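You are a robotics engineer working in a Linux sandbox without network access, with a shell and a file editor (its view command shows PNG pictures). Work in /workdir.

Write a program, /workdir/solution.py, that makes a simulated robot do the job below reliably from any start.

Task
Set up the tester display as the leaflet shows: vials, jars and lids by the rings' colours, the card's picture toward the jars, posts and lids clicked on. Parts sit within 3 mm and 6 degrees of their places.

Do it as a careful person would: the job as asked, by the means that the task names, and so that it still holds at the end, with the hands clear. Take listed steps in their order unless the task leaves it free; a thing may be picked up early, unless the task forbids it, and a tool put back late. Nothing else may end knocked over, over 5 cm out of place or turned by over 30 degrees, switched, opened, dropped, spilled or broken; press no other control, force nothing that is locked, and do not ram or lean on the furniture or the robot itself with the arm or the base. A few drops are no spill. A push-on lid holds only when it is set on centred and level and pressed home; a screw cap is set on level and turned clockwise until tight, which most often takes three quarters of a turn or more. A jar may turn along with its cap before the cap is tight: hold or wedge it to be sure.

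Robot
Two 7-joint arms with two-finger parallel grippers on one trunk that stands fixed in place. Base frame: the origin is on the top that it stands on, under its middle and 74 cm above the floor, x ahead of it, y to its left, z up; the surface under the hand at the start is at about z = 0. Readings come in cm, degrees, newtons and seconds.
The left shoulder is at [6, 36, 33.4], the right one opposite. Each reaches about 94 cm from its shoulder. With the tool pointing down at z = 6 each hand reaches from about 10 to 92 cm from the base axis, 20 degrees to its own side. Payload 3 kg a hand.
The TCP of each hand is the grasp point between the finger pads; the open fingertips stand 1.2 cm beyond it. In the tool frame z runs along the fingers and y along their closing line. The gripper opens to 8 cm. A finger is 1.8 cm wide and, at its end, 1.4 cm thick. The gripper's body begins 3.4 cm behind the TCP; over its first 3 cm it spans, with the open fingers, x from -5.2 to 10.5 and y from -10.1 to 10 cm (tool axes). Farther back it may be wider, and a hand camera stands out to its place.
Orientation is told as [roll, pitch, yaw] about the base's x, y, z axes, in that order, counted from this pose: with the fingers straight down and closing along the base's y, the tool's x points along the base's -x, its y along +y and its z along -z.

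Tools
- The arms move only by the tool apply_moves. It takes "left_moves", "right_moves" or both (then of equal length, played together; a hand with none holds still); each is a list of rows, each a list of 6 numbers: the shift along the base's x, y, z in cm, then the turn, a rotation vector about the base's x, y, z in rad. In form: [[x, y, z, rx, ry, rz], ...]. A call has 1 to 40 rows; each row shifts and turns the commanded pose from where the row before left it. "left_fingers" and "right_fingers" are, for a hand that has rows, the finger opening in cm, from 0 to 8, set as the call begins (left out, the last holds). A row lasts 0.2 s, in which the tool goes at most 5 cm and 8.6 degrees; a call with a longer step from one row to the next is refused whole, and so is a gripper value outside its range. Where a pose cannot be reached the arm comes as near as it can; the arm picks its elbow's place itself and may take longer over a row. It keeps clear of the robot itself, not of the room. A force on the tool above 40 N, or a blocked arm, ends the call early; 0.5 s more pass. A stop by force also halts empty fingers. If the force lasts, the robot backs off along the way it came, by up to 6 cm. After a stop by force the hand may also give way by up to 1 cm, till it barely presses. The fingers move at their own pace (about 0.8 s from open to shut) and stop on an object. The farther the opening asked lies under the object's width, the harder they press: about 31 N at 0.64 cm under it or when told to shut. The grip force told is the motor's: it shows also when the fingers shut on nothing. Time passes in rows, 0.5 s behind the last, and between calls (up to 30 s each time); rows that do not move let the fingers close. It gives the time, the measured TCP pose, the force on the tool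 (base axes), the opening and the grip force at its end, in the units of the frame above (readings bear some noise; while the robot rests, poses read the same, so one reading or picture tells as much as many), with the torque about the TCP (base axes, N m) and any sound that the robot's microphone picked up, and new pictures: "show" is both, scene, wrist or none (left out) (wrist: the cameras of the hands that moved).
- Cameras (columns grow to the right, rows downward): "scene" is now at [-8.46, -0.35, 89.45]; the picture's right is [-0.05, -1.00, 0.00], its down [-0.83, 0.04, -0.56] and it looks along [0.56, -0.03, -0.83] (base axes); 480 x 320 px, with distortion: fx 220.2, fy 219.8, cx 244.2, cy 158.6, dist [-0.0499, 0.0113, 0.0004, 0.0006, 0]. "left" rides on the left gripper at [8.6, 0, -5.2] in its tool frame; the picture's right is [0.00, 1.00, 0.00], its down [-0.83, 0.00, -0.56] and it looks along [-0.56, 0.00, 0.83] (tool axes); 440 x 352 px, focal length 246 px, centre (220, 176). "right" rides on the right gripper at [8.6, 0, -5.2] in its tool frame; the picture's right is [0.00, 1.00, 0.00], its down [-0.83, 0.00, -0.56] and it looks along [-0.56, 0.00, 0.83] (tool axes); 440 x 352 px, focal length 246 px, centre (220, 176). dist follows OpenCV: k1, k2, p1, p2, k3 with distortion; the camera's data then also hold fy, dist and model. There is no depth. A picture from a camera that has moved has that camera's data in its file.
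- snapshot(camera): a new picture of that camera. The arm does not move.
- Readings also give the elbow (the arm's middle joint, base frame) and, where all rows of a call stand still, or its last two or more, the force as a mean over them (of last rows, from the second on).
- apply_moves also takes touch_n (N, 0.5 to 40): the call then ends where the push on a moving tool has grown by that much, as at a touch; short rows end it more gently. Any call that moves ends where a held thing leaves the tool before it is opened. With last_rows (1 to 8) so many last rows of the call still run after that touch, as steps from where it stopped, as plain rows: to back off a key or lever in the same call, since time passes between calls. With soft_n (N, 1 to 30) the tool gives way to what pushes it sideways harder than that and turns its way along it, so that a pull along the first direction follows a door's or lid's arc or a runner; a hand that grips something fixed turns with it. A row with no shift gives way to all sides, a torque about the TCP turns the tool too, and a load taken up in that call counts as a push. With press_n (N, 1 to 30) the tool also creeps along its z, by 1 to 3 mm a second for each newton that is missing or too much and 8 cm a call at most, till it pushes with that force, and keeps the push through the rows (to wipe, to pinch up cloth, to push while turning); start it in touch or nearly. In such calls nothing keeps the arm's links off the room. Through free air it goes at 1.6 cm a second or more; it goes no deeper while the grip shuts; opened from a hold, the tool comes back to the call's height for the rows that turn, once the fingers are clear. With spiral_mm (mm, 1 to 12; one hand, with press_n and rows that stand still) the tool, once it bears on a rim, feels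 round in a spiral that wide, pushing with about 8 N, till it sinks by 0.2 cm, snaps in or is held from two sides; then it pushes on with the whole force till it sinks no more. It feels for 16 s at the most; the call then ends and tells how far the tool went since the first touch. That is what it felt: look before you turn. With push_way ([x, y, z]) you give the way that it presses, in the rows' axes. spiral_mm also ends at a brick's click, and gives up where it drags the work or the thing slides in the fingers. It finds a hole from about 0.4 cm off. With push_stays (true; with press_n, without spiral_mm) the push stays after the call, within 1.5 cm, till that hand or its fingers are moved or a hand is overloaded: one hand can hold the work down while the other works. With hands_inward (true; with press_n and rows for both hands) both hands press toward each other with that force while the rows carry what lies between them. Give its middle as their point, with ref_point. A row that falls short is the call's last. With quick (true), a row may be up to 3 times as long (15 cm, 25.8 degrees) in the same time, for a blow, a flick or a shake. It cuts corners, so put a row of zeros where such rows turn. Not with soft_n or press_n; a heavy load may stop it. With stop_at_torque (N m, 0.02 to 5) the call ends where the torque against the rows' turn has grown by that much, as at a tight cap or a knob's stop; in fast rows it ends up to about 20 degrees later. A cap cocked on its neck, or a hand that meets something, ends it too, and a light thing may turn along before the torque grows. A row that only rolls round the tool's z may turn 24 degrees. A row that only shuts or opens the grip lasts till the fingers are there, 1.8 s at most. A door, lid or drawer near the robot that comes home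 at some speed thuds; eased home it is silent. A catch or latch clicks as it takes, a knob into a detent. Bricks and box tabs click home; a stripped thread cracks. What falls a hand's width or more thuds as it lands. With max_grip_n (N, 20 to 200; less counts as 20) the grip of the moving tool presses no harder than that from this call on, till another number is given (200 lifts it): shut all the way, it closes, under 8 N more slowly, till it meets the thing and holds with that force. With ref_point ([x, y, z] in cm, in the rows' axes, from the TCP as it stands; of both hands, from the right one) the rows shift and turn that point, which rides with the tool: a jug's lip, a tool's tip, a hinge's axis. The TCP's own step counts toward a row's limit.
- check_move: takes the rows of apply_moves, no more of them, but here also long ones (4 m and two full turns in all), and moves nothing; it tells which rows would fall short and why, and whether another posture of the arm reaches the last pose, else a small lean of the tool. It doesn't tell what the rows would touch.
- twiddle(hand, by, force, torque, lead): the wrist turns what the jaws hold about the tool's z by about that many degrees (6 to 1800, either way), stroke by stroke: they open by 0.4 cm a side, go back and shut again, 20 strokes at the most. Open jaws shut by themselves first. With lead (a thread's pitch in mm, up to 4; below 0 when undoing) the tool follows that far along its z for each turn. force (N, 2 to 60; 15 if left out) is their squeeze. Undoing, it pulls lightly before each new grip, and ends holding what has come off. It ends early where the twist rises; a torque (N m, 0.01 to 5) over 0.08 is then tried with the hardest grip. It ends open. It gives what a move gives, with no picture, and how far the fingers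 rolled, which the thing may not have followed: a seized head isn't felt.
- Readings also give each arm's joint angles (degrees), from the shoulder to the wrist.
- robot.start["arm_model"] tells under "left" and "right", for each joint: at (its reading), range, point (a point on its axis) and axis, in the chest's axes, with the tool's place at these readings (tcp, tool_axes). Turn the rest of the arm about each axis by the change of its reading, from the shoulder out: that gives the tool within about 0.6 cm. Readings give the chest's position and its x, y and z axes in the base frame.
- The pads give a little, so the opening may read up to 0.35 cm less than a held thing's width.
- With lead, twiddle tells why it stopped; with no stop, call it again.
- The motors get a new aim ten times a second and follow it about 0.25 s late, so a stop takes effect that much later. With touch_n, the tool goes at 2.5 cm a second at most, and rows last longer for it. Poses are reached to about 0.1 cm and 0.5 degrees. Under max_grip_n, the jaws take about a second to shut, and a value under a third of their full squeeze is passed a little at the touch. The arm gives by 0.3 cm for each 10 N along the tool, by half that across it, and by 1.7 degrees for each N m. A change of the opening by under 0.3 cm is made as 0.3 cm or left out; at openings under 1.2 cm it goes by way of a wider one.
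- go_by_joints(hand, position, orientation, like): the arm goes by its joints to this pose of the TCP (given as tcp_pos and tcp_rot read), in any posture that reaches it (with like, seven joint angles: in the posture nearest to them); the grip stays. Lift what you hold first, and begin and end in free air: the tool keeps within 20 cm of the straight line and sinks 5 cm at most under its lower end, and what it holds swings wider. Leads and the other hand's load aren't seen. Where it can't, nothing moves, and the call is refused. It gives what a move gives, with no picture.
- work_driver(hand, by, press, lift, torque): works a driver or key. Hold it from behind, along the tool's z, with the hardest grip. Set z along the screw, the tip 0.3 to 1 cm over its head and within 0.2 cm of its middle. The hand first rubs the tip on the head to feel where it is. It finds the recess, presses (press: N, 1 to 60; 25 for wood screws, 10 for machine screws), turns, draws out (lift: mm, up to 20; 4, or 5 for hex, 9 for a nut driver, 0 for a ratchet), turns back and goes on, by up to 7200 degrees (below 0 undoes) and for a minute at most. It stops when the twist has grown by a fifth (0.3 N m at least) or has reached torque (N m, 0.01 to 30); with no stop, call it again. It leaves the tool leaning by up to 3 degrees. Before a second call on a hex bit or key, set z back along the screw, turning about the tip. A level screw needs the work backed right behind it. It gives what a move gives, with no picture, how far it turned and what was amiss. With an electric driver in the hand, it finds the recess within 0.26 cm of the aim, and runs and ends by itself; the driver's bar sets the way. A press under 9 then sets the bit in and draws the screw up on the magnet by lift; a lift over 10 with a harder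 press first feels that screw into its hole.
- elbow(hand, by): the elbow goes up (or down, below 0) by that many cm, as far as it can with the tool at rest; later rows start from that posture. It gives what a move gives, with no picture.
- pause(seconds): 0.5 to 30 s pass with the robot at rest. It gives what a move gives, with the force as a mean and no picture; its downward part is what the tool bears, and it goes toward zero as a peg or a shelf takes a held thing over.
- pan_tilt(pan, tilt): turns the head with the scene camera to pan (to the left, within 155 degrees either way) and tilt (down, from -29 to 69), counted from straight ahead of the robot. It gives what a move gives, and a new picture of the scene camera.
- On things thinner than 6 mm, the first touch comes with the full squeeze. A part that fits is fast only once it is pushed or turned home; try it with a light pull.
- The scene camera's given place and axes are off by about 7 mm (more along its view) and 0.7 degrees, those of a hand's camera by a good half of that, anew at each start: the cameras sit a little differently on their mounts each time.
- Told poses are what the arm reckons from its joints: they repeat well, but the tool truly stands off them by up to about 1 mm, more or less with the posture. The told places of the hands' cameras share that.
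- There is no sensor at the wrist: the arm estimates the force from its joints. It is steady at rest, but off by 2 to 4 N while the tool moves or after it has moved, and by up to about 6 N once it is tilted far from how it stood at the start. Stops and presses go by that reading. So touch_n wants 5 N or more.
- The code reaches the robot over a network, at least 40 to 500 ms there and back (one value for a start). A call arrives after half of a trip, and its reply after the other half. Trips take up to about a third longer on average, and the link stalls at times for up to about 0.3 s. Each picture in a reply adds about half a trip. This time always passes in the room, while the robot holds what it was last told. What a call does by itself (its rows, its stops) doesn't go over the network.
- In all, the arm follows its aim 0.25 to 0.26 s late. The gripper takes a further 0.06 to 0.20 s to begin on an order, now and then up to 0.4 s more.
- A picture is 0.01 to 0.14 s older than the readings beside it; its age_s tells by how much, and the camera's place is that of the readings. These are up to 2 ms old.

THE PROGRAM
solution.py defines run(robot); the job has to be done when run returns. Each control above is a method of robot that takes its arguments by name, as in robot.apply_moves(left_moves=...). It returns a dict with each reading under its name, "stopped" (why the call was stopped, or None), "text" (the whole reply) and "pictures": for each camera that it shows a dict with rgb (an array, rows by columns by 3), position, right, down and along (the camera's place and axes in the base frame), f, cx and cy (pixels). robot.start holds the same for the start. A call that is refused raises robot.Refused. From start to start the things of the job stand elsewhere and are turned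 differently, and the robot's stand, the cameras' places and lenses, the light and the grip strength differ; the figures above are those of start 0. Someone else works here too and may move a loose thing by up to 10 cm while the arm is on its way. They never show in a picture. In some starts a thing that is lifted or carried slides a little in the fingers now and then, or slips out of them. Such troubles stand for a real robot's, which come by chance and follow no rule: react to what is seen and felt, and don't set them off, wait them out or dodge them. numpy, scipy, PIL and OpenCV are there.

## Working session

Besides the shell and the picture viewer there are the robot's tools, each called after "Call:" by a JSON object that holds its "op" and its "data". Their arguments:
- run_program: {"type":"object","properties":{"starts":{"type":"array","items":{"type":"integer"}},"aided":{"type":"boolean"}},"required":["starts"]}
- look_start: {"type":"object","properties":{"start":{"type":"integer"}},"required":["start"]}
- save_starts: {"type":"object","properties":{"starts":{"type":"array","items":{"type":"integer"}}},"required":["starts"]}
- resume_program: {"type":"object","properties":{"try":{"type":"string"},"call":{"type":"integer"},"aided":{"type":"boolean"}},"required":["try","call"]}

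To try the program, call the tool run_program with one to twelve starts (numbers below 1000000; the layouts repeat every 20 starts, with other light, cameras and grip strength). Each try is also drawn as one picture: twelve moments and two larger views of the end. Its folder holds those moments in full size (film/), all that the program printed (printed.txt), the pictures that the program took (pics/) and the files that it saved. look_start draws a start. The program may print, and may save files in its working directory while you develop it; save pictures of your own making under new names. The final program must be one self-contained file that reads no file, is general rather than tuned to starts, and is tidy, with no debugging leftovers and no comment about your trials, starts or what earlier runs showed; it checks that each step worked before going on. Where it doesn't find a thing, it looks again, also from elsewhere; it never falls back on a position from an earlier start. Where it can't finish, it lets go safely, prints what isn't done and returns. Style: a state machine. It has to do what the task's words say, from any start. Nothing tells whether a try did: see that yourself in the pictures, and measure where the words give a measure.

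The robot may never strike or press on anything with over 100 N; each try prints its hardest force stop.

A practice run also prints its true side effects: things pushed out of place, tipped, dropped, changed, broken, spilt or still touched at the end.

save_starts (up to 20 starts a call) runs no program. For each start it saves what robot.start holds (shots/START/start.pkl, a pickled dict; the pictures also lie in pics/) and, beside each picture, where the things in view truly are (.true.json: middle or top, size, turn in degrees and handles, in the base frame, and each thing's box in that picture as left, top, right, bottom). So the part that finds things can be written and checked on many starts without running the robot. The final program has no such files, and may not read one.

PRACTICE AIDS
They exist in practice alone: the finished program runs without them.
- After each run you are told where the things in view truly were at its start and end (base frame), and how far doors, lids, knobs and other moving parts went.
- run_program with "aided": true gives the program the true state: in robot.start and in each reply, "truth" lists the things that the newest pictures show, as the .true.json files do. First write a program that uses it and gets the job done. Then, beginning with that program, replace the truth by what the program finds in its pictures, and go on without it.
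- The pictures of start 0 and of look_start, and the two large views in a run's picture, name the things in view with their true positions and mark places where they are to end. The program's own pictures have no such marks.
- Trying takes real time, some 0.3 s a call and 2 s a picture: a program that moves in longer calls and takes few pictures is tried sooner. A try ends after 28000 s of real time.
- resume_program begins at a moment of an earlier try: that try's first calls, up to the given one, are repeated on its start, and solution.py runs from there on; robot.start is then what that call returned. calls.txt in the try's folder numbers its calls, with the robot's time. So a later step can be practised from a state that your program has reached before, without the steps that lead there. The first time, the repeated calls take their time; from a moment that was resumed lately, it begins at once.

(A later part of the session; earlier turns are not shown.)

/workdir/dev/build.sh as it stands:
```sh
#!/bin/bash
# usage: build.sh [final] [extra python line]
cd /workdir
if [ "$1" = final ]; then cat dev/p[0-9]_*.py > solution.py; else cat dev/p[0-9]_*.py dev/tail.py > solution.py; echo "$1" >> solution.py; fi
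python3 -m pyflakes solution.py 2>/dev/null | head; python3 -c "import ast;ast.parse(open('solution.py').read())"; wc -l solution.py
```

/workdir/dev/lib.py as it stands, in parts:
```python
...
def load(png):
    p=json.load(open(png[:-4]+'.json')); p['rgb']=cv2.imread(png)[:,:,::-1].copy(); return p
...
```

```bash
cd /workdir; cut -c1-230 runs/011_start0/log.txt
```

```text
[  0     0s r   0] == survey_table None 
[  1     1s r   1]     apply l 3  [57.73, 34.25, 34.07] [0.0, 0.0, 0.0] F [-1.1, -0.1, -2.1] g 8.02 J [1, -5, 1, 124, 0, 62, 2] ez 65.63  
[  2     3s r   2]     go_by l 0  [41.94, 61.29, 42.02] [0.0, 0.0, 34.8] F [-0.2, -0.5, -0.7] g 8.02 J [-34, -22, -1, 128, 0, 73, 0] ez 65.8  
[  3     4s r   3]     apply r 2  [62.11, -17.41, 33.96] [0.0, 0.0, 0.1] F [-0.2, 0.9, -1.2] g 8.02 J [13, 7, 6, 108, -1, 64, 19] ez 63.71  
[  4     7s r   5]     go_by r 0  [42.1, -61.12, 42.01] [-0.2, 0.1, -35.0] F [0.1, 0.2, 0.3] g 8.02 J [-34, -22, -1, 128, 0, 74, 1] ez 65.82  
[  5     7s r   5]     pic 1 scene
[  5     7s r   6] == calibrate_cameras None 
[  6    11s r   9]     go_by l 0  [52.3, -2.89, 34.01] [0.1, 11.8, 0.1] F [-0.5, -0.9, -0.1] g 8.02 J [37, 15, 1, 96, 7, 79, 36] ez 61.7  
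[  7    12s r  10]     apply l 2 {'left_fingers': 8.0} [52.41, -2.85, 27.3] [0.0, 12.2, 0.0] F [-1.9, -0.6, -0.4] g 8.02 J [37, 18, 1, 101, 8, 70, 35] ez 60.81  
[  8    12s r  10]     pic 2 left
[  9    13s r  11]     apply l 2  [52.38, -2.79, 33.98] [0.0, 12.1, 0.1] F [-0.7, 0.3, 0.1] g 8.02 J [36, 15, 1, 95, 7, 79, 36] ez 61.69  
[ 10    19s r  14]     go_by l 0  [58.01, -6.1, 33.99] [0.3, 0.0, 130.2] F [-0.5, 0.2, -0.1] g 8.02 J [35, 21, 4, 88, -1, 70, -190] ez 59.78  
[ 11    20s r  15]     apply l 4 {'left_fingers': 8.0} [58.13, -6.16, 19.18] [-0.3, 0.0, 129.8] F [-0.5, 0.2, 0.7] g 8.02 J [36, 30, 3, 98, -2, 52, -190] ez 56.79  
[ 12    20s r  15]     pic 3 left
[ 13    22s r  16]     apply l 4  [58.04, -6.11, 33.96] [-0.3, 0.0, 129.8] F [0.1, 0.1, -0.9] g 8.02 J [35, 21, 5, 88, -2, 70, -190] ez 59.8  
[ 14    26s r  19]     go_by l 0  [53.36, -5.63, 34.02] [-0.1, 25.1, -125.0] F [0.8, 0.3, -0.6] g 8.02 J [47, 18, 1, 95, -26, 76, -68] ez 61.1  
[ 15    27s r  19]     apply l 4 {'left_fingers': 8.0} [53.39, -5.63, 21.19] [-0.1, 25.1, -125.0] F [1.3, 0.0, -0.9] g 8.02 J [46, 25, 1, 103, -29, 62, -62] ez 58.6  
[ 16    27s r  20]     pic 4 left
[ 17    28s r  21]     apply l 4  [53.33, -5.63, 34.13] [0.0, 24.7, -125.0] F [0.4, 0.2, -0.7] g 8.02 J [46, 17, 3, 95, -26, 76, -68] ez 61.11  
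[ 18    31s r  22]     go_by l 0  [53.03, -0.96, 34.01] [-0.3, -7.9, -39.7] F [-0.9, -0.4, -0.4] g 8.02 J [40, 4, -2, 114, 1, 54, -2] ez 64.31  
[ 19    32s r  23]     apply l 6 {'left_fingers': 8.0} [53.04, -0.93, 13.55] [0.1, -8.2, -40.0] F [-0.9, 0.0, -0.2] g 8.02 J [39, 22, -1, 123, 1, 27, -2] ez 59.62  
[ 20    32s r  23]     pic 5 left
[ 20    32s r  25]   calib [ 0.04 -0.38  0.73] [ 0.61 -0.39 -0.12] (55.11,-2.19,-0.19) y-70.5 t0.0 [np.float64(0.05), np.float64(0.45), np.float64(0.4), np.float64(0.73)] [1.   1.03 1.03]
[ 20    32s r  25]      res [ 0.02 -0.02 -0.02  0.1   0.21  0.02]
[ 20    32s r  25]      res [-0.04 -0.01  0.03  0.01 -0.02  0.03]
[ 20    32s r  25]      res [ 0.03  0.05 -0.02  0.09 -0.01 -0.03]
[ 20    32s r  25]      res [-0.01 -0.01  0.03 -0.13 -0.12 -0.  ]
[ 21    36s r  28]     apply l 6  [53.0, -0.88, 34.0] [0.5, -8.0, -40.5] F [-1.1, 0.7, -1.3] g 8.02 J [38, 4, 0, 114, 0, 54, -2] ez 64.3  
[ 22    39s r  29]     go_by l 0  [41.99, 61.29, 42.03] [-0.3, -0.1, 34.8] F [1.4, -1.0, 0.3] g 8.02 J [-34, -22, -1, 128, 0, 73, 0] ez 65.8  
[ 23    43s r  32]     go_by r 0  [52.14, -2.26, 34.07] [0.2, 12.1, 0.1] F [0.2, 1.3, -0.6] g 8.02 J [32, 10, 2, 103, 7, 77, 32] ez 63.19  
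[ 24    44s r  32]     apply r 2 {'right_fingers': 8.0} [52.17, -2.19, 26.66] [-0.3, 12.1, 0.0] F [1.3, 0.3, 0.7] g 8.02 J [32, 14, 2, 109, 6, 68, 31] ez 62.18  
[ 25    44s r  33]     pic 6 right
[ 26    46s r  34]     apply r 2  [52.19, -2.07, 33.91] [-0.3, 12.1, 0.0] F [-0.5, 0.0, -1.0] g 8.02 J [32, 10, 3, 103, 6, 77, 32] ez 63.1  
[ 27    49s r  36]     go_by r 0  [56.61, -6.21, 33.94] [-0.1, 0.0, 110.2] F [0.6, 1.2, 0.0] g 8.02 J [30, 6, 0, 109, 0, 64, -80] ez 63.9  
[ 28    50s r  37]     apply r 4 {'right_fingers': 8.0} [56.55, -6.18, 18.6] [0.1, 0.0, 109.6] F [-0.4, 0.4, 0.1] g 8.02 J [29, 17, 1, 119, 0, 44, -79] ez 61.1  
[ 29    50s r  37]     pic 7 right
[ 30    52s r  38]     apply r 4  [56.51, -6.25, 34.09] [0.0, 0.0, 109.6] F [0.0, 0.6, -0.9] g 8.02 J [28, 6, 2, 109, 0, 64, -79] ez 63.91  
[ 31    55s r  40]     go_by r 0  [52.34, -4.11, 33.91] [0.1, 24.8, -144.8] F [0.2, 1.0, 0.2] g 8.02 J [30, -8, 4, 135, 1, 28, -182] ez 65.78  
[ 32    56s r  41]     apply r 4 {'right_fingers': 8.0} [52.3, -4.07, 20.8] [0.0, 25.4, -145.3] F [-0.6, -0.2, 1.1] g 8.02 J [30, 7, 4, 141, -2, 7, -179] ez 63.8  
[ 33    56s r  41]     pic 8 right
[ 34    58s r  42]     apply r 4  [52.29, -4.09, 34.05] [0.0, 25.4, -145.4] F [0.3, 0.9, 0.5] g 8.02 J [30, -8, 5, 135, 2, 27, -181] ez 65.8  
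[ 35    65s r  46]     go_by r 0  [52.81, -0.29, 33.96] [0.0, -8.0, -39.8] F [0.1, -0.1, -0.1] g 8.02 J [33, 6, 7, 110, -10, 63, 84] ez 63.99  
[ 36    67s r  47]     apply r 6 {'right_fingers': 8.0} [52.83, -0.22, 12.98] [-0.2, -8.0, -40.2] F [-0.5, 0.6, 0.3] g 8.02 J [39, 23, 0, 120, -13, 36, 89] ez 59.2  
[ 37    67s r  48]     pic 9 right
[ 37    67s r  50]   calib [-0.1   0.4   0.46] [-0.36 -0.21 -0.17] (55.16,-2.22,-0.10) y-70.0 t0.1 [np.float64(0.06), np.float64(0.78), np.float64(0.7), np.float64(0.9)] [1.01 1.01 1.  ]
[ 37    67s r  50]      res [-0.02  0.   -0.05  0.    0.17  0.  ]
[ 37    67s r  50]      res [ 0.    0.02  0.01  0.1  -0.06  0.01]
[ 37    67s r  50]      res [ 0.02 -0.01  0.01  0.    0.06  0.02]
[ 37    67s r  50]      res [-0.   -0.01  0.03 -0.03 -0.13 -0.03]
[ 37    67s r  50] == find_parts None 
[ 38    71s r  51]     apply r 6  [52.86, -0.25, 34.13] [0.0, -8.1, -40.2] F [0.5, 0.1, 0.5] g 8.02 J [38, 6, 2, 110, -9, 63, 84] ez 64.0  
[ 39    73s r  53]     go_by r 0  [42.03, -61.2, 41.99] [0.0, 0.1, -35.2] F [-0.2, 1.2, 0.0] g 8.02 J [-34, -22, -1, 128, 0, 74, 0] ez 65.81  
[ 40    73s r  54]     pic 10 scene
[ 41    76s r  55]     go_by l 0  [46.08, 25.73, 33.94] [0.0, 18.1, 0.1] F [-1.3, 1.4, 0.6] g 8.02 J [12, -13, 0, 129, 4, 81, 11] ez 65.98  
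[ 42    76s r  56]     apply l 1 {'left_fingers': 8.0} [46.13, 25.85, 31.36] [0.0, 18.1, 0.1] F [-1.4, 0.3, 1.0] g 8.02 J [12, -11, 1, 132, 4, 77, 11] ez 66.01  
[ 43    76s r  56]     pic 11 left
[ 43    76s r  57]   find 11 post q0.79 v1.00 (52.03,35.48,0.18) y89.9 t0.1
[ 43    76s r  57]   find 11 post q0.78 v1.00 (40.93,35.47,0.35) y86.9 t0.4
[ 43    76s r  58]   find 11 riser q0.00 v0.00 
[ 43    76s r  59]   find 11 card q0.00 v0.00 
[ 43    76s r  60]   find 11 pink vial q0.00 v0.00 
[ 43    76s r  60]   find 11 teal vial q0.00 v0.00 
[ 43    76s r  61]   find 11 orange vial q0.00 v0.00 
[ 43    76s r  61]   find 11 purple vial q0.00 v0.00 
[ 43    76s r  61]   find 11 pink jar q0.93 v1.00 (67.82,22.35,0.45) y2.3 t2.4
[ 43    76s r  61]   find 11 teal jar q0.91 v1.00 (61.47,28.25,0.76) y0.0 t1.8
[ 43    76s r  61]   find 11 orange jar q0.00 v0.00 
[ 43    76s r  61]   find 11 purple jar q0.82 v1.00 (52.63,27.72,0.12) y-0.6 t11.5
[ 43    76s r  61]   find 11 pink lid q1.00 v1.00 (37.88,27.69,0.33) y-0.5 t0.3
[ 43    76s r  61]   find 11 teal lid q1.00 v1.00 (37.78,20.30,0.07) y7.0 t5.8
[ 43    76s r  61]   find 11 orange lid q1.00 v1.00 (45.05,27.69,-0.10) y0.3 t3.4
[ 43    76s r  61]   find 11 purple lid q0.98 v1.00 (45.12,16.19,0.12) y0.7 t1.7
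[ 43    76s r  62]   find 11 riser q0.00 v0.00 
[ 43    76s r  63]   find 11 card q0.00 v0.00 
[ 43    76s r  63]   find 11 pink vial q0.00 v0.00 
[ 43    76s r  63]   find 11 teal vial q0.00 v0.00 
[ 43    76s r  64]   find 11 orange vial q0.00 v0.00 
[ 43    76s r  64]   find 11 purple vial q0.00 v0.00 
[ 43    76s r  64]   find 11 orange jar q0.00 v0.00 
[ 44    85s r  70]     apply l 1  [46.16, 25.81, 33.91] [0.1, 18.0, 0.1] F [-0.7, 0.6, -0.3] g 8.02 J [12, -12, 1, 129, 4, 81, 11] ez 66.0  
[ 45    88s r  71]     go_by l 0  [41.97, 61.25, 42.01] [-0.1, 0.1, 35.0] F [1.3, -0.9, -1.1] g 8.02 J [-34, -22, -1, 128, 0, 73, 0] ez 65.79  
[ 46    90s r  73]     go_by r 0  [54.68, -35.12, 33.93] [0.0, 18.0, 59.9] F [-0.1, -1.0, -0.6] g 8.02 J [5, -4, 1, 122, -15, 74, -48] ez 65.61  
[ 47    90s r  73]     apply r 1 {'right_fingers': 8.0} [54.59, -35.18, 31.28] [0.0, 18.1, 59.9] F [0.4, 0.6, 0.1] g 8.02 J [5, -3, 1, 124, -15, 71, -47] ez 65.4  
[ 48    90s r  74]     pic 12 right
[ 48    90s r  75]   find 12 riser q0.76 v1.00 (47.97,-27.70,0.51) y134.0 t0.8
[ 48    90s r  75]   find 12 card q1.00 v1.00 (35.99,-32.50,0.68) y89.8 t1.9
[ 48    90s r  75]   find 12 pink vial q0.98 v1.00 (67.54,-27.77,0.07) y-0.0 t0.8
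[ 48    90s r  76]   find 12 teal vial q0.76 v1.00 (57.84,-44.44,0.18) y0.1 t5.9
[ 48    90s r  76]   find 12 orange vial q0.87 v1.00 (64.25,-22.51,1.03) y-163.8 t91.5
[ 48    90s r  76]   find 12 purple vial q0.89 v1.00 (67.02,-34.34,0.02) y-0.7 t1.5
[ 48    90s r  76]   find 12 orange jar q0.00 v0.00 
[ 48    90s r  76]   find 12 orange jar q0.00 v0.00 
[ 49    94s r  79]     apply r 1  [54.55, -35.08, 34.02] [0.0, 18.0, 60.0] F [1.1, 0.8, -0.2] g 8.02 J [5, -5, 1, 122, -15, 74, -48] ez 65.61  
[ 50    96s r  80]     go_by r 0  [42.01, -61.21, 41.94] [-0.1, -0.1, -35.0] F [0.0, 0.6, 0.7] g 8.02 J [-34, -22, -1, 128, 0, 73, 0] ez 65.82  
[ 51   100s r  83]     go_by l 0  [76.25, 17.8, 34.01] [-0.1, 18.0, 179.9] F [0.4, 1.5, 0.3] g 8.02 J [15, 22, 1, 92, -7, 48, -161] ez 59.51  
[ 52   101s r  84]     apply l 1 {'left_fingers': 8.0} [76.17, 17.74, 31.3] [-0.1, 18.1, 180.0] F [0.0, 0.8, -0.3] g 8.02 J [15, 23, 1, 94, -7, 45, -160] ez 59.12  
[ 53   101s r  84]     pic 13 left
[ 53   101s r  85]   find 13 orange jar q0.92 v1.00 (52.00,20.66,0.58) y-4.2 t2.1
[ 53   101s r  85] == choose_part None 
[ 53   101s r  85] END plinth False 0.88 (array([55.16, -2.22,  1.18]), '(55.16,-2.22,-0.10) y-70.0 t0.1')
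[ 53   101s r  85] END post False 0.79 (array([52.03, 35.48,  4.18]), '(52.03,35.48,0.18) y89.9 t0.1')
[ 53   101s r  85] END post False 0.78 (array([40.95, 35.49,  4.35]), '(40.93,35.47,0.35) y86.9 t0.4')
[ 53   101s r  85] END riser False 0.76 (array([ 47.99, -27.69,   2.51]), '(47.97,-27.70,0.51) y134.0 t0.8')
[ 53   101s r  85] END card False 1.0 (array([ 36.12, -32.53,   4.88]), '(35.99,-32.50,0.68) y89.8 t1.9')
[ 53   101s r  85] END pink vial False 0.98 (array([ 67.53, -27.81,   3.21]), '(67.54,-27.77,0.07) y-0.0 t0.8')
[ 53   101s r  85] END teal vial False 0.76 (array([ 58.15, -44.58,   3.3 ]), '(57.84,-44.44,0.18) y0.1 t5.9')
[ 53   101s r  85] END orange vial False 0.87 (array([ 67.37, -22.13,   0.93]), '(64.25,-22.51,1.03) y-163.8 t91.5')
[ 53   101s r  85] END purple vial False 0.89 (array([ 66.97, -34.29,   3.16]), '(67.02,-34.34,0.02) y-0.7 t1.5')
[ 53   101s r  85] END pink jar False 0.93 (array([68.66, 22.5 ,  2.23]), '(68.61,22.50,0.67) y1.4 t1.5')
[ 53   101s r  85] END teal jar False 0.91 (array([61.79, 28.5 ,  2.12]), '(61.77,28.52,0.56) y0.3 t0.9')
[ 53   101s r  85] END orange jar False 0.92 (array([52.07, 20.67,  2.14]), '(52.00,20.66,0.58) y-4.2 t2.1')
[ 53   101s r  85] END purple jar False 0.82 (array([52.33, 27.68,  1.65]), '(52.63,27.72,0.12) y-0.6 t11.5')
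[ 53   101s r  85] END pink lid False 1.0 (array([37.88, 27.69,  0.98]), '(37.88,27.69,0.33) y-0.5 t0.3')
[ 53   101s r  85] END teal lid False 1.0 (array([37.8 , 20.36,  0.72]), '(37.78,20.30,0.07) y7.0 t5.8')
[ 53   101s r  85] END orange lid False 1.0 (array([45.02, 27.69,  0.55]), '(45.05,27.69,-0.10) y0.3 t3.4')
[ 53   101s r  85] END purple lid False 0.98 (array([45.14, 16.18,  0.77]), '(45.12,16.19,0.12) y0.7 t1.7')
```

```bash
cd /workdir; ls runs/011_start0/pics | head -30; cat dev/mont.py; python3 - <<'E'
import json
for t in json.load(open('/workdir/shots/0/pics/000_scene.true.json'))['things']: print({k:v for k,v in t.items() if k!='box'})
E
python3 dev/mont.py runs/011_start0 0 13 4 0.9 tmp/m.png
```

```text
000_left.json
000_left.png
000_right.json
000_right.png
000_scene.json
000_scene.png
006_scene.json
006_scene.png
010_left.json
010_left.png
015_left.json
015_left.png
020_left.json
020_left.png
025_left.json
025_left.png
032_right.json
032_right.png
037_right.json
037_right.png
042_right.json
042_right.png
047_right.json
047_right.png
051_scene.json
051_scene.png
054_left.json
054_left.png
061_right.json
061_right.png
import sys, cv2, numpy as np, glob
def mont(fs, out, cols=3, scale=1.0, rot=False, label=True):
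    ims=[]
    for f in fs:
        im=cv2.imread(f) if isinstance(f,str) else f
        if rot: im=im[::-1,::-1].copy()
        if im.shape[:2]!=(352,440) and isinstance(f,str): im=cv2.resize(im,(440,352))
        if scale!=1: im=cv2.resize(im,None,fx=scale,fy=scale,interpolation=cv2.INTER_CUBIC)
        if label and isinstance(f,str): cv2.putText(im,f.split('/')[-1][:-4],(4,16),0,0.5,(0,0,255),1)
        ims.append(im)
    while len(ims)%cols: ims.append(np.zeros_like(ims[0]))
    cv2.imwrite(out,np.vstack([np.hstack(ims[i:i+cols]) for i in range(0,len(ims),cols)]))
if __name__=='__main__':
    run=sys.argv[1]; a,b=int(sys.argv[2]),int(sys.argv[3])
    cols=int(sys.argv[4]) if len(sys.argv)>4 else 3
    sc=float(sys.argv[5]) if len(sys.argv)>5 else 1
    fs=sorted(glob.glob(glob.glob(f'/workdir/runs/{run}*')[0]+'/pics/*.png'))
    fs=[f for f in fs if not f.split('/')[-1].startswith('000')][a:b]
    mont(fs,sys.argv[6] if len(sys.argv)>6 else '/workdir/tmp/a.png',cols,sc,rot=len(sys.argv)>7)
{'name': 'display plinth', 'centre': [55.2, -2.2, 1.3], 'size': [24.4, 17.6, 2.6], 'yaw': -70.0, 'tilt': 0, 'foot_top_z': [0.0, 2.6]}
{'name': 'display riser', 'centre': [48.0, -27.7, 2.6], 'size': [21.6, 4.4, 4.0], 'yaw': 134.0, 'tilt': 0, 'foot_top_z': [0.6, 4.6]}
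{'name': 'header card', 'centre': [36.2, -32.5, 4.8], 'size': [20.0, 0.4, 8.4], 'yaw': 90.0, 'tilt': 0, 'foot_top_z': [0.6, 9.0]}
{'name': 'pink serum vial', 'centre': [67.5, -27.8, 3.2], 'size': [2.2, 2.2, 6.3], 'yaw': 174.0, 'tilt': 0, 'foot_top_z': [0.0, 6.3]}
{'name': 'pink cream jar', 'centre': [68.4, 22.5, 1.6], 'size': [3.8, 3.8, 3.1], 'yaw': -172.0, 'tilt': 0, 'foot_top_z': [0.0, 3.1]}
{'name': 'teal serum vial', 'centre': [58.1, -44.6, 3.8], 'size': [2.2, 2.2, 6.3], 'yaw': -179.0, 'tilt': 0, 'foot_top_z': [0.6, 6.9]}
{'name': 'teal cream jar', 'centre': [61.7, 28.4, 2.2], 'size': [3.8, 3.8, 3.1], 'yaw': -111.0, 'tilt': 0, 'foot_top_z': [0.6, 3.7]}
{'name': 'orange serum vial', 'centre': [67.3, -22.2, 1.1], 'size': [2.2, 2.2, 6.3], 'yaw': 96.0, 'tilt': 90, 'foot_top_z': [-0.4, 2.6]}
{'name': 'orange cream jar', 'centre': [52.0, 20.5, 2.2], 'size': [3.8, 3.8, 3.1], 'yaw': 90.0, 'tilt': 0, 'foot_top_z': [0.6, 3.7]}
{'name': 'purple serum vial', 'centre': [67.0, -34.3, 3.2], 'size': [2.2, 2.2, 6.3], 'yaw': -44.0, 'tilt': 0, 'foot_top_z': [0.0, 6.3]}
{'name': 'purple cream jar', 'centre': [52.0, 27.7, 2.2], 'size': [3.8, 3.8, 3.1], 'yaw': 90.0, 'tilt': 0, 'foot_top_z': [0.6, 3.7]}
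{'name': 'card post', 'centre': [41.0, 35.5, 4.6], 'size': [2.6, 1.8, 8.0], 'yaw': 90.0, 'tilt': 0, 'foot_top_z': [0.6, 8.6]}
{'name': 'card post', 'centre': [52.0, 35.5, 4.6], 'size': [2.6, 1.8, 8.0], 'yaw': 90.0, 'tilt': 0, 'foot_top_z': [0.6, 8.6]}
{'name': 'pink jar lid', 'centre': [38.0, 27.7, 1.3], 'size': [3.8, 3.8, 1.3], 'yaw': 90.0, 'tilt': 0, 'foot_top_z': [0.6, 1.9]}
{'name': 'teal jar lid', 'centre': [38.0, 20.5, 1.3], 'size': [3.8, 3.8, 1.3], 'yaw': 90.0, 'tilt': 0, 'foot_top_z': [0.6, 1.9]}
{'name': 'orange jar lid', 'centre': [45.0, 27.7, 1.3], 'size': [3.8, 3.8, 1.3], 'yaw': 90.0, 'tilt': 0, 'foot_top_z': [0.6, 1.9]}Traceback (most recent call last):
  File "/workdir/dev/mont.py", line 17, in <module>
    fs=sorted(glob.glob(glob.glob(f'/workdir/runs/{run}*')[0]+'/pics/*.png'))
                        ~~~~~~~~~~~~~~~~~~~~~~~~~~~~~~~~~~^^^
IndexError: list index out of range
```

```bash
cd /workdir; python3 dev/mont.py 011 0 13 4 1.0 tmp/m.png
```

```text
(no output)
```

View /workdir/tmp/m.png

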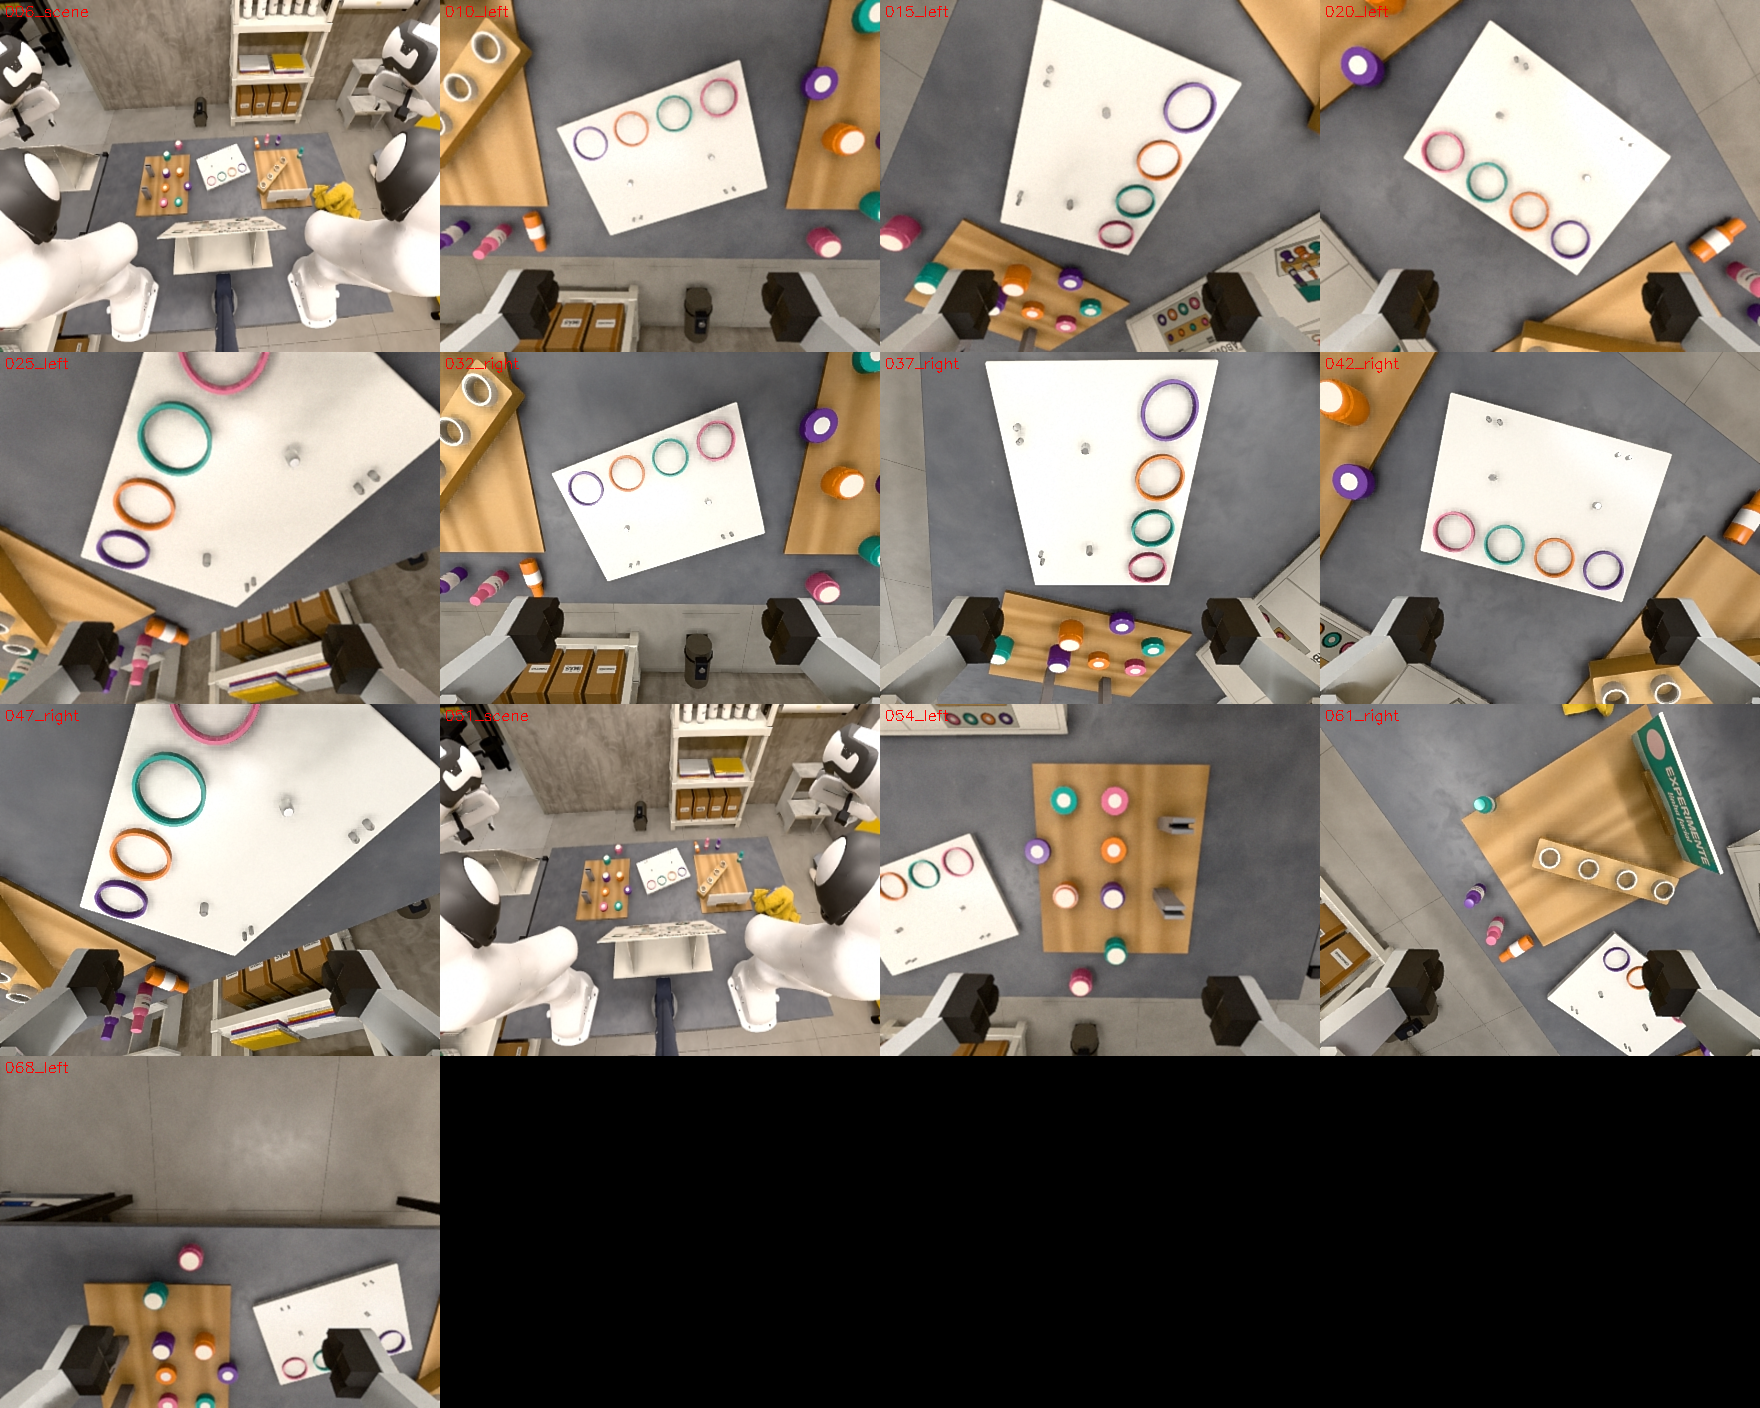

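```bash
cd /workdir; dev/build.sh "_STOP = lambda job, name: job.setbacks > 12"
```

```text
1686 solution.py
```

Call:
{"op": "run_program", "data": {"starts": [0]}}

```text
start 0: the program ran to its end; ended at 1298 s after 814 calls; force stops 5, the hardest at 77 N; side effects: tester jar teal is still touched; tester card is still touched; picture: runs/012_start0/film.png
truly, at the start (base frame, cm): display plinth middle [55.2, -2.2, 1.3], turned -70.0 degrees; display riser middle [48.0, -27.7, 2.6], turned 134.0 degrees; header card middle [36.2, -32.5, 4.8], turned 90.0 degrees; pink serum vial middle [67.5, -27.8, 3.2], turned 174.0 degrees; pink cream jar middle [68.4, 22.5, 1.6], turned -172.0 degrees; teal serum vial middle [58.1, -44.6, 3.8], turned -179.0 degrees; teal cream jar middle [61.7, 28.4, 2.2], turned -111.0 degrees; orange serum vial middle [67.3, -22.2, 1.1], turned 96.0 degrees; orange cream jar middle [52.0, 20.5, 2.2], turned 90.0 degrees; purple serum vial middle [67.0, -34.3, 3.2], turned -44.0 degrees; purple cream jar middle [52.0, 27.7, 2.2], turned 90.0 degrees; card post middle [41.0, 35.5, 4.6], turned 90.0 degrees; card post middle [52.0, 35.5, 4.6], turned 90.0 degrees; pink jar lid middle [38.0, 27.7, 1.3], turned 90.0 degrees; teal jar lid middle [38.0, 20.5, 1.3], turned 90.0 degrees; orange jar lid middle [45.0, 27.7, 1.3], turned 90.0 degrees
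truly, at the end (base frame, cm): display plinth middle [49.1, -14.4, 1.3], turned -39.0 degrees; display riser middle [49.9, -13.4, 3.4], turned 141.0 degrees; header card middle [51.6, -7.6, 11.8], turned -39.0 degrees; pink serum vial middle [43.2, -7.8, 7.4], turned -125.0 degrees; pink cream jar middle [68.4, 22.5, 1.6], turned -172.0 degrees; teal serum vial middle [47.7, -11.5, 7.4], turned -103.0 degrees; teal cream jar middle [49.0, -1.1, 12.0], turned -144.0 degrees; orange serum vial middle [52.2, -15.2, 7.4], turned 179.0 degrees; orange cream jar middle [52.0, 20.5, 2.2], turned 90.0 degrees; purple serum vial middle [56.7, -18.8, 7.4], turned -6.0 degrees; purple cream jar middle [52.4, -24.2, 3.0], turned 98.0 degrees; card post middle [59.0, -13.4, 5.4], turned 141.0 degrees; pink jar lid middle [38.0, 27.7, 1.3], turned 90.0 degrees; teal jar lid middle [38.0, 20.5, 1.3], turned 90.0 degrees; orange jar lid middle [45.0, 27.7, 1.3], turned 90.0 degrees; purple jar lid middle [45.3, 16.3, 1.3], turned -96.0 degrees
verify (post): it does not sit in its place
verify (post): it does not sit in its place
approach (riser): it is not where it was
riser: set
verify (card): it does not sit in its place
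size_up (card): it is not where it was
size_up (card): it is not where it was
size_up (card): it is not where it was
verify (orange vial): it does not sit in its place
teal vial: set
purple vial: set
pink vial: set
purple jar: set
carry (teal jar): the left hand was stopped: stopped in row 3 (left hand): the force on the tool passed its limit at 77 N (the readings are from after the stop); the commanded pose is now the measured one
carry (teal jar): the left hand was stopped: stopped in row 2 (left hand): the force on the tool passed its limit at 63 N (the readings are from after the stop); the commanded pose is now the measured one
carry (teal jar): the left hand was stopped: stopped in row 2 (left hand): the force on the tool passed its limit at 69 N (the readings are from after the stop); the commanded pose is now the measured one
carry (teal jar): the left hand was stopped: stopped in row 2 (left hand): the force on the tool passed its limit at 58 N (the readings are from after the stop); the commanded pose is now the measured one
carry (teal jar): the left hand was stopped: stopped in row 2 (left hand): the force on the tool passed its limit at 64 N (the readings are from after the stop); the commanded pose is now the measured one
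stopped early
calls 814 pics 162 sim 1298s real 1305s
```

```bash
cd /workdir; grep -n "==\|!!" runs/012_start0/log.txt | cut -c1-150 | head -150
```

```text
1:[  0     0s r   0] == survey_table None 
7:[  5     8s r   7] == calibrate_cameras None 
50:[ 37    70s r  57] == find_parts None 
99:[ 53   104s r  92] == choose_part None 
102:[ 53   104s r  92] == approach post 
114:[ 59   110s r  97] == grasp post 
123:[ 67   119s r 105] == carry post 
127:[ 70   123s r 110] == align post 
131:[ 71   123s r 111] == insert post 
138:[ 77   129s r 119] == press post h0.10 off [-0.02 -0.08]
141:[ 79   134s r 127] == release post h-0.07 off [ 0.1 -0.2]
146:[ 83   139s r 131] == verify post h-0.08 off [ 0.07 -0.19]
151:[ 85   140s r 133] !! TROUBLE verify post it does not sit in its place
152:[ 85   140s r 133] == recover post 
155:[ 87   144s r 135] == choose_part post 
156:[ 87   144s r 135] == find_parts post 
210:[129   211s r 193] == choose_part post 
211:[129   211s r 193] == find_parts post 
267:[173   285s r 255] == choose_part post 
269:[173   285s r 255] == approach post 
281:[180   296s r 264] == grasp post 
287:[185   303s r 269] == carry post 
291:[188   308s r 276] == align post 
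295:[189   308s r 277] == insert post 
302:[195   314s r 285] == press post h0.03 off [0.05 0.04]
305:[197   319s r 293] == release post h-0.11 off [ 0.19 -0.09]
310:[201   324s r 298] == verify post h-0.13 off [ 0.15 -0.03]
315:[203   325s r 299] !! TROUBLE verify post it does not sit in its place
316:[203   325s r 299] == recover post 
319:[205   328s r 301] == choose_part post 
320:[205   328s r 301] == find_parts post 
392:[252   407s r 380] == choose_part post 
393:[252   407s r 380] == find_parts post 
464:[299   487s r 454] == choose_part post 
466:[299   487s r 454] == size_up riser 
472:[303   493s r 460] == approach riser 
484:[309   501s r 468] !! TROUBLE approach riser it is not where it was
485:[309   501s r 468] == recover riser 
488:[311   507s r 472] == choose_part riser 
489:[311   507s r 472] == find_parts riser 
507:[320   531s r 497] == choose_part riser 
509:[320   531s r 497] == size_up riser 
515:[324   541s r 504] == approach riser 
526:[330   549s r 511] == grasp riser 
534:[337   557s r 519] == carry riser 
538:[340   561s r 525] == align riser 
542:[341   561s r 525] == insert riser 
549:[347   568s r 534] == release riser h0.05 off [0.06 0.01]
553:[350   572s r 537] == verify riser h0.10 off [ 0.03 -0.  ]
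558:[352   572s r 539] == choose_part riser 
560:[352   572s r 539] == size_up card 
567:[357   582s r 548] == approach card 
578:[363   594s r 558] == grasp card 
585:[369   601s r 565] == carry card 
588:[371   608s r 577] == align card 
596:[374   611s r 585] == insert card 
600:[377   617s r 595] == release card h0.54 off [ 0.04 -0.01]
604:[380   620s r 599] == verify card h0.56 off [ 0.03 -0.04]
609:[382   621s r 600] !! TROUBLE verify card it does not sit in its place
610:[382   621s r 600] == recover card 
613:[384   624s r 602] == choose_part card 
615:[384   624s r 602] == size_up card 
620:[387   628s r 606] !! TROUBLE size_up card it is not where it was
621:[387   628s r 606] == recover card 
624:[389   630s r 608] == choose_part card 
625:[389   630s r 608] == find_parts card 
711:[439   723s r 699] == choose_part card 
713:[439   723s r 699] == size_up card 
720:[444   734s r 707] !! TROUBLE size_up card it is not where it was
721:[444   734s r 707] == recover card 
724:[446   737s r 709] == choose_part card 
725:[446   737s r 709] == find_parts card 
809:[496   832s r 806] == choose_part card 
810:[496   832s r 806] == find_parts card 
886:[542   912s r 889] == choose_part card 
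888:[542   912s r 889] == size_up card 
895:[547   922s r 897] !! TROUBLE size_up card it is not where it was
896:[547   922s r 897] == recover card 
899:[549   926s r 900] == choose_part card 
904:[549   926s r 900] == approach orange vial 
917:[557   939s r 912] == grasp orange vial 
926:[565   947s r 919] == carry orange vial 
930:[568   954s r 931] == align orange vial 
935:[569   954s r 932] == insert orange vial 
940:[573   959s r 940] == release orange vial h0.56 off [ 0.09 -0.  ]
944:[576   963s r 945] == verify orange vial h0.59 off [-0.03 -0.02]
950:[578   964s r 946] !! TROUBLE verify orange vial it does not sit in its place
951:[578   964s r 946] == recover orange vial 
954:[580   967s r 948] == choose_part orange vial 
955:[580   967s r 948] == find_parts pink vial 
1058:[630  1057s r1027] == choose_part pink vial 
1059:[630  1057s r1027] == find_parts pink vial 
1139:[675  1124s r1087] == choose_part pink vial 
1143:[675  1124s r1088] == approach teal vial 
1154:[681  1134s r1095] == grasp teal vial 
1160:[686  1141s r1102] == carry teal vial 
1164:[689  1146s r1110] == align teal vial 
1169:[690  1146s r1111] == insert teal vial 
1176:[696  1154s r1120] == release teal vial h0.06 off [0.06 0.05]
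1180:[699  1157s r1125] == verify teal vial h0.14 off [0.03 0.05]
1186:[701  1158s r1126] == choose_part teal vial 
1189:[701  1158s r1126] == approach purple vial 
1202:[709  1167s r1134] == grasp purple vial 
1211:[717  1176s r1141] == carry purple vial 
1215:[720  1180s r1147] == align purple vial 
1220:[721  1180s r1147] == insert purple vial 
1223:[723  1184s r1152] == release purple vial h0.09 off [0.06 0.03]
1227:[726  1187s r1156] == verify purple vial h0.08 off [-0.04  0.05]
1233:[728  1188s r1157] == choose_part purple vial 
1235:[728  1188s r1157] == approach pink vial 
1246:[734  1196s r1164] == grasp pink vial 
1255:[742  1204s r1171] == carry pink vial 
1259:[745  1210s r1178] == align pink vial 
1264:[746  1210s r1179] == insert pink vial 
1271:[752  1218s r1188] == release pink vial h0.05 off [0.03 0.03]
1275:[755  1222s r1193] == verify pink vial h0.05 off [ 0.03 -0.09]
1281:[757  1223s r1195] == choose_part pink vial 
1286:[757  1223s r1197] == approach purple jar 
1302:[764  1237s r1209] == grasp purple jar 
1311:[772  1246s r1216] == carry purple jar 
1315:[775  1252s r1223] == align purple jar 
1319:[776  1252s r1224] == insert purple jar 
1323:[779  1256s r1228] == release purple jar h0.01 off [-0.04 -0.04]
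1327:[782  1259s r1231] == verify purple jar h-0.09 off [-0.02 -0.  ]
1332:[784  1260s r1232] == choose_part purple jar 
1336:[784  1260s r1234] == approach teal jar 
1349:[790  1271s r1244] == grasp teal jar 
1356:[796  1278s r1250] == carry teal jar 
1360:[799  1284s r1279] !! TROUBLE carry teal jar the left hand was stopped: stopped in row 3 (left hand): the force on the tool passed its limit at 7
1361:[799  1284s r1279] == recover teal jar h8.87 off [ 0.4  -0.27]
1364:[801  1286s r1284] == carry teal jar 
1367:[803  1287s r1288] !! TROUBLE carry teal jar the left hand was stopped: stopped in row 2 (left hand): the force on the tool passed its limit at 6
1368:[803  1287s r1288] == recover teal jar h9.01 off [ 0.18 -0.03]
1371:[805  1289s r1290] == carry teal jar 
1374:[807  1291s r1294] !! TROUBLE carry teal jar the left hand was stopped: stopped in row 2 (left hand): the force on the tool passed its limit at 6
1375:[807  1291s r1294] == recover teal jar h9.08 off [0.1  0.03]
1378:[809  1293s r1297] == carry teal jar 
1380:[810  1294s r1299] !! TROUBLE carry teal jar the left hand was stopped: stopped in row 2 (left hand): the force on the tool passed its limit at 5
1381:[810  1294s r1299] == recover teal jar h9.04 off [ 0.18 -0.13]
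1384:[812  1296s r1302] == carry teal jar 
1387:[814  1298s r1305] !! TROUBLE carry teal jar the left hand was stopped: stopped in row 2 (left hand): the force on the tool passed its limit at 6
1388:[814  1298s r1305] == recover teal jar h9.06 off [ 0.19 -0.12]
```

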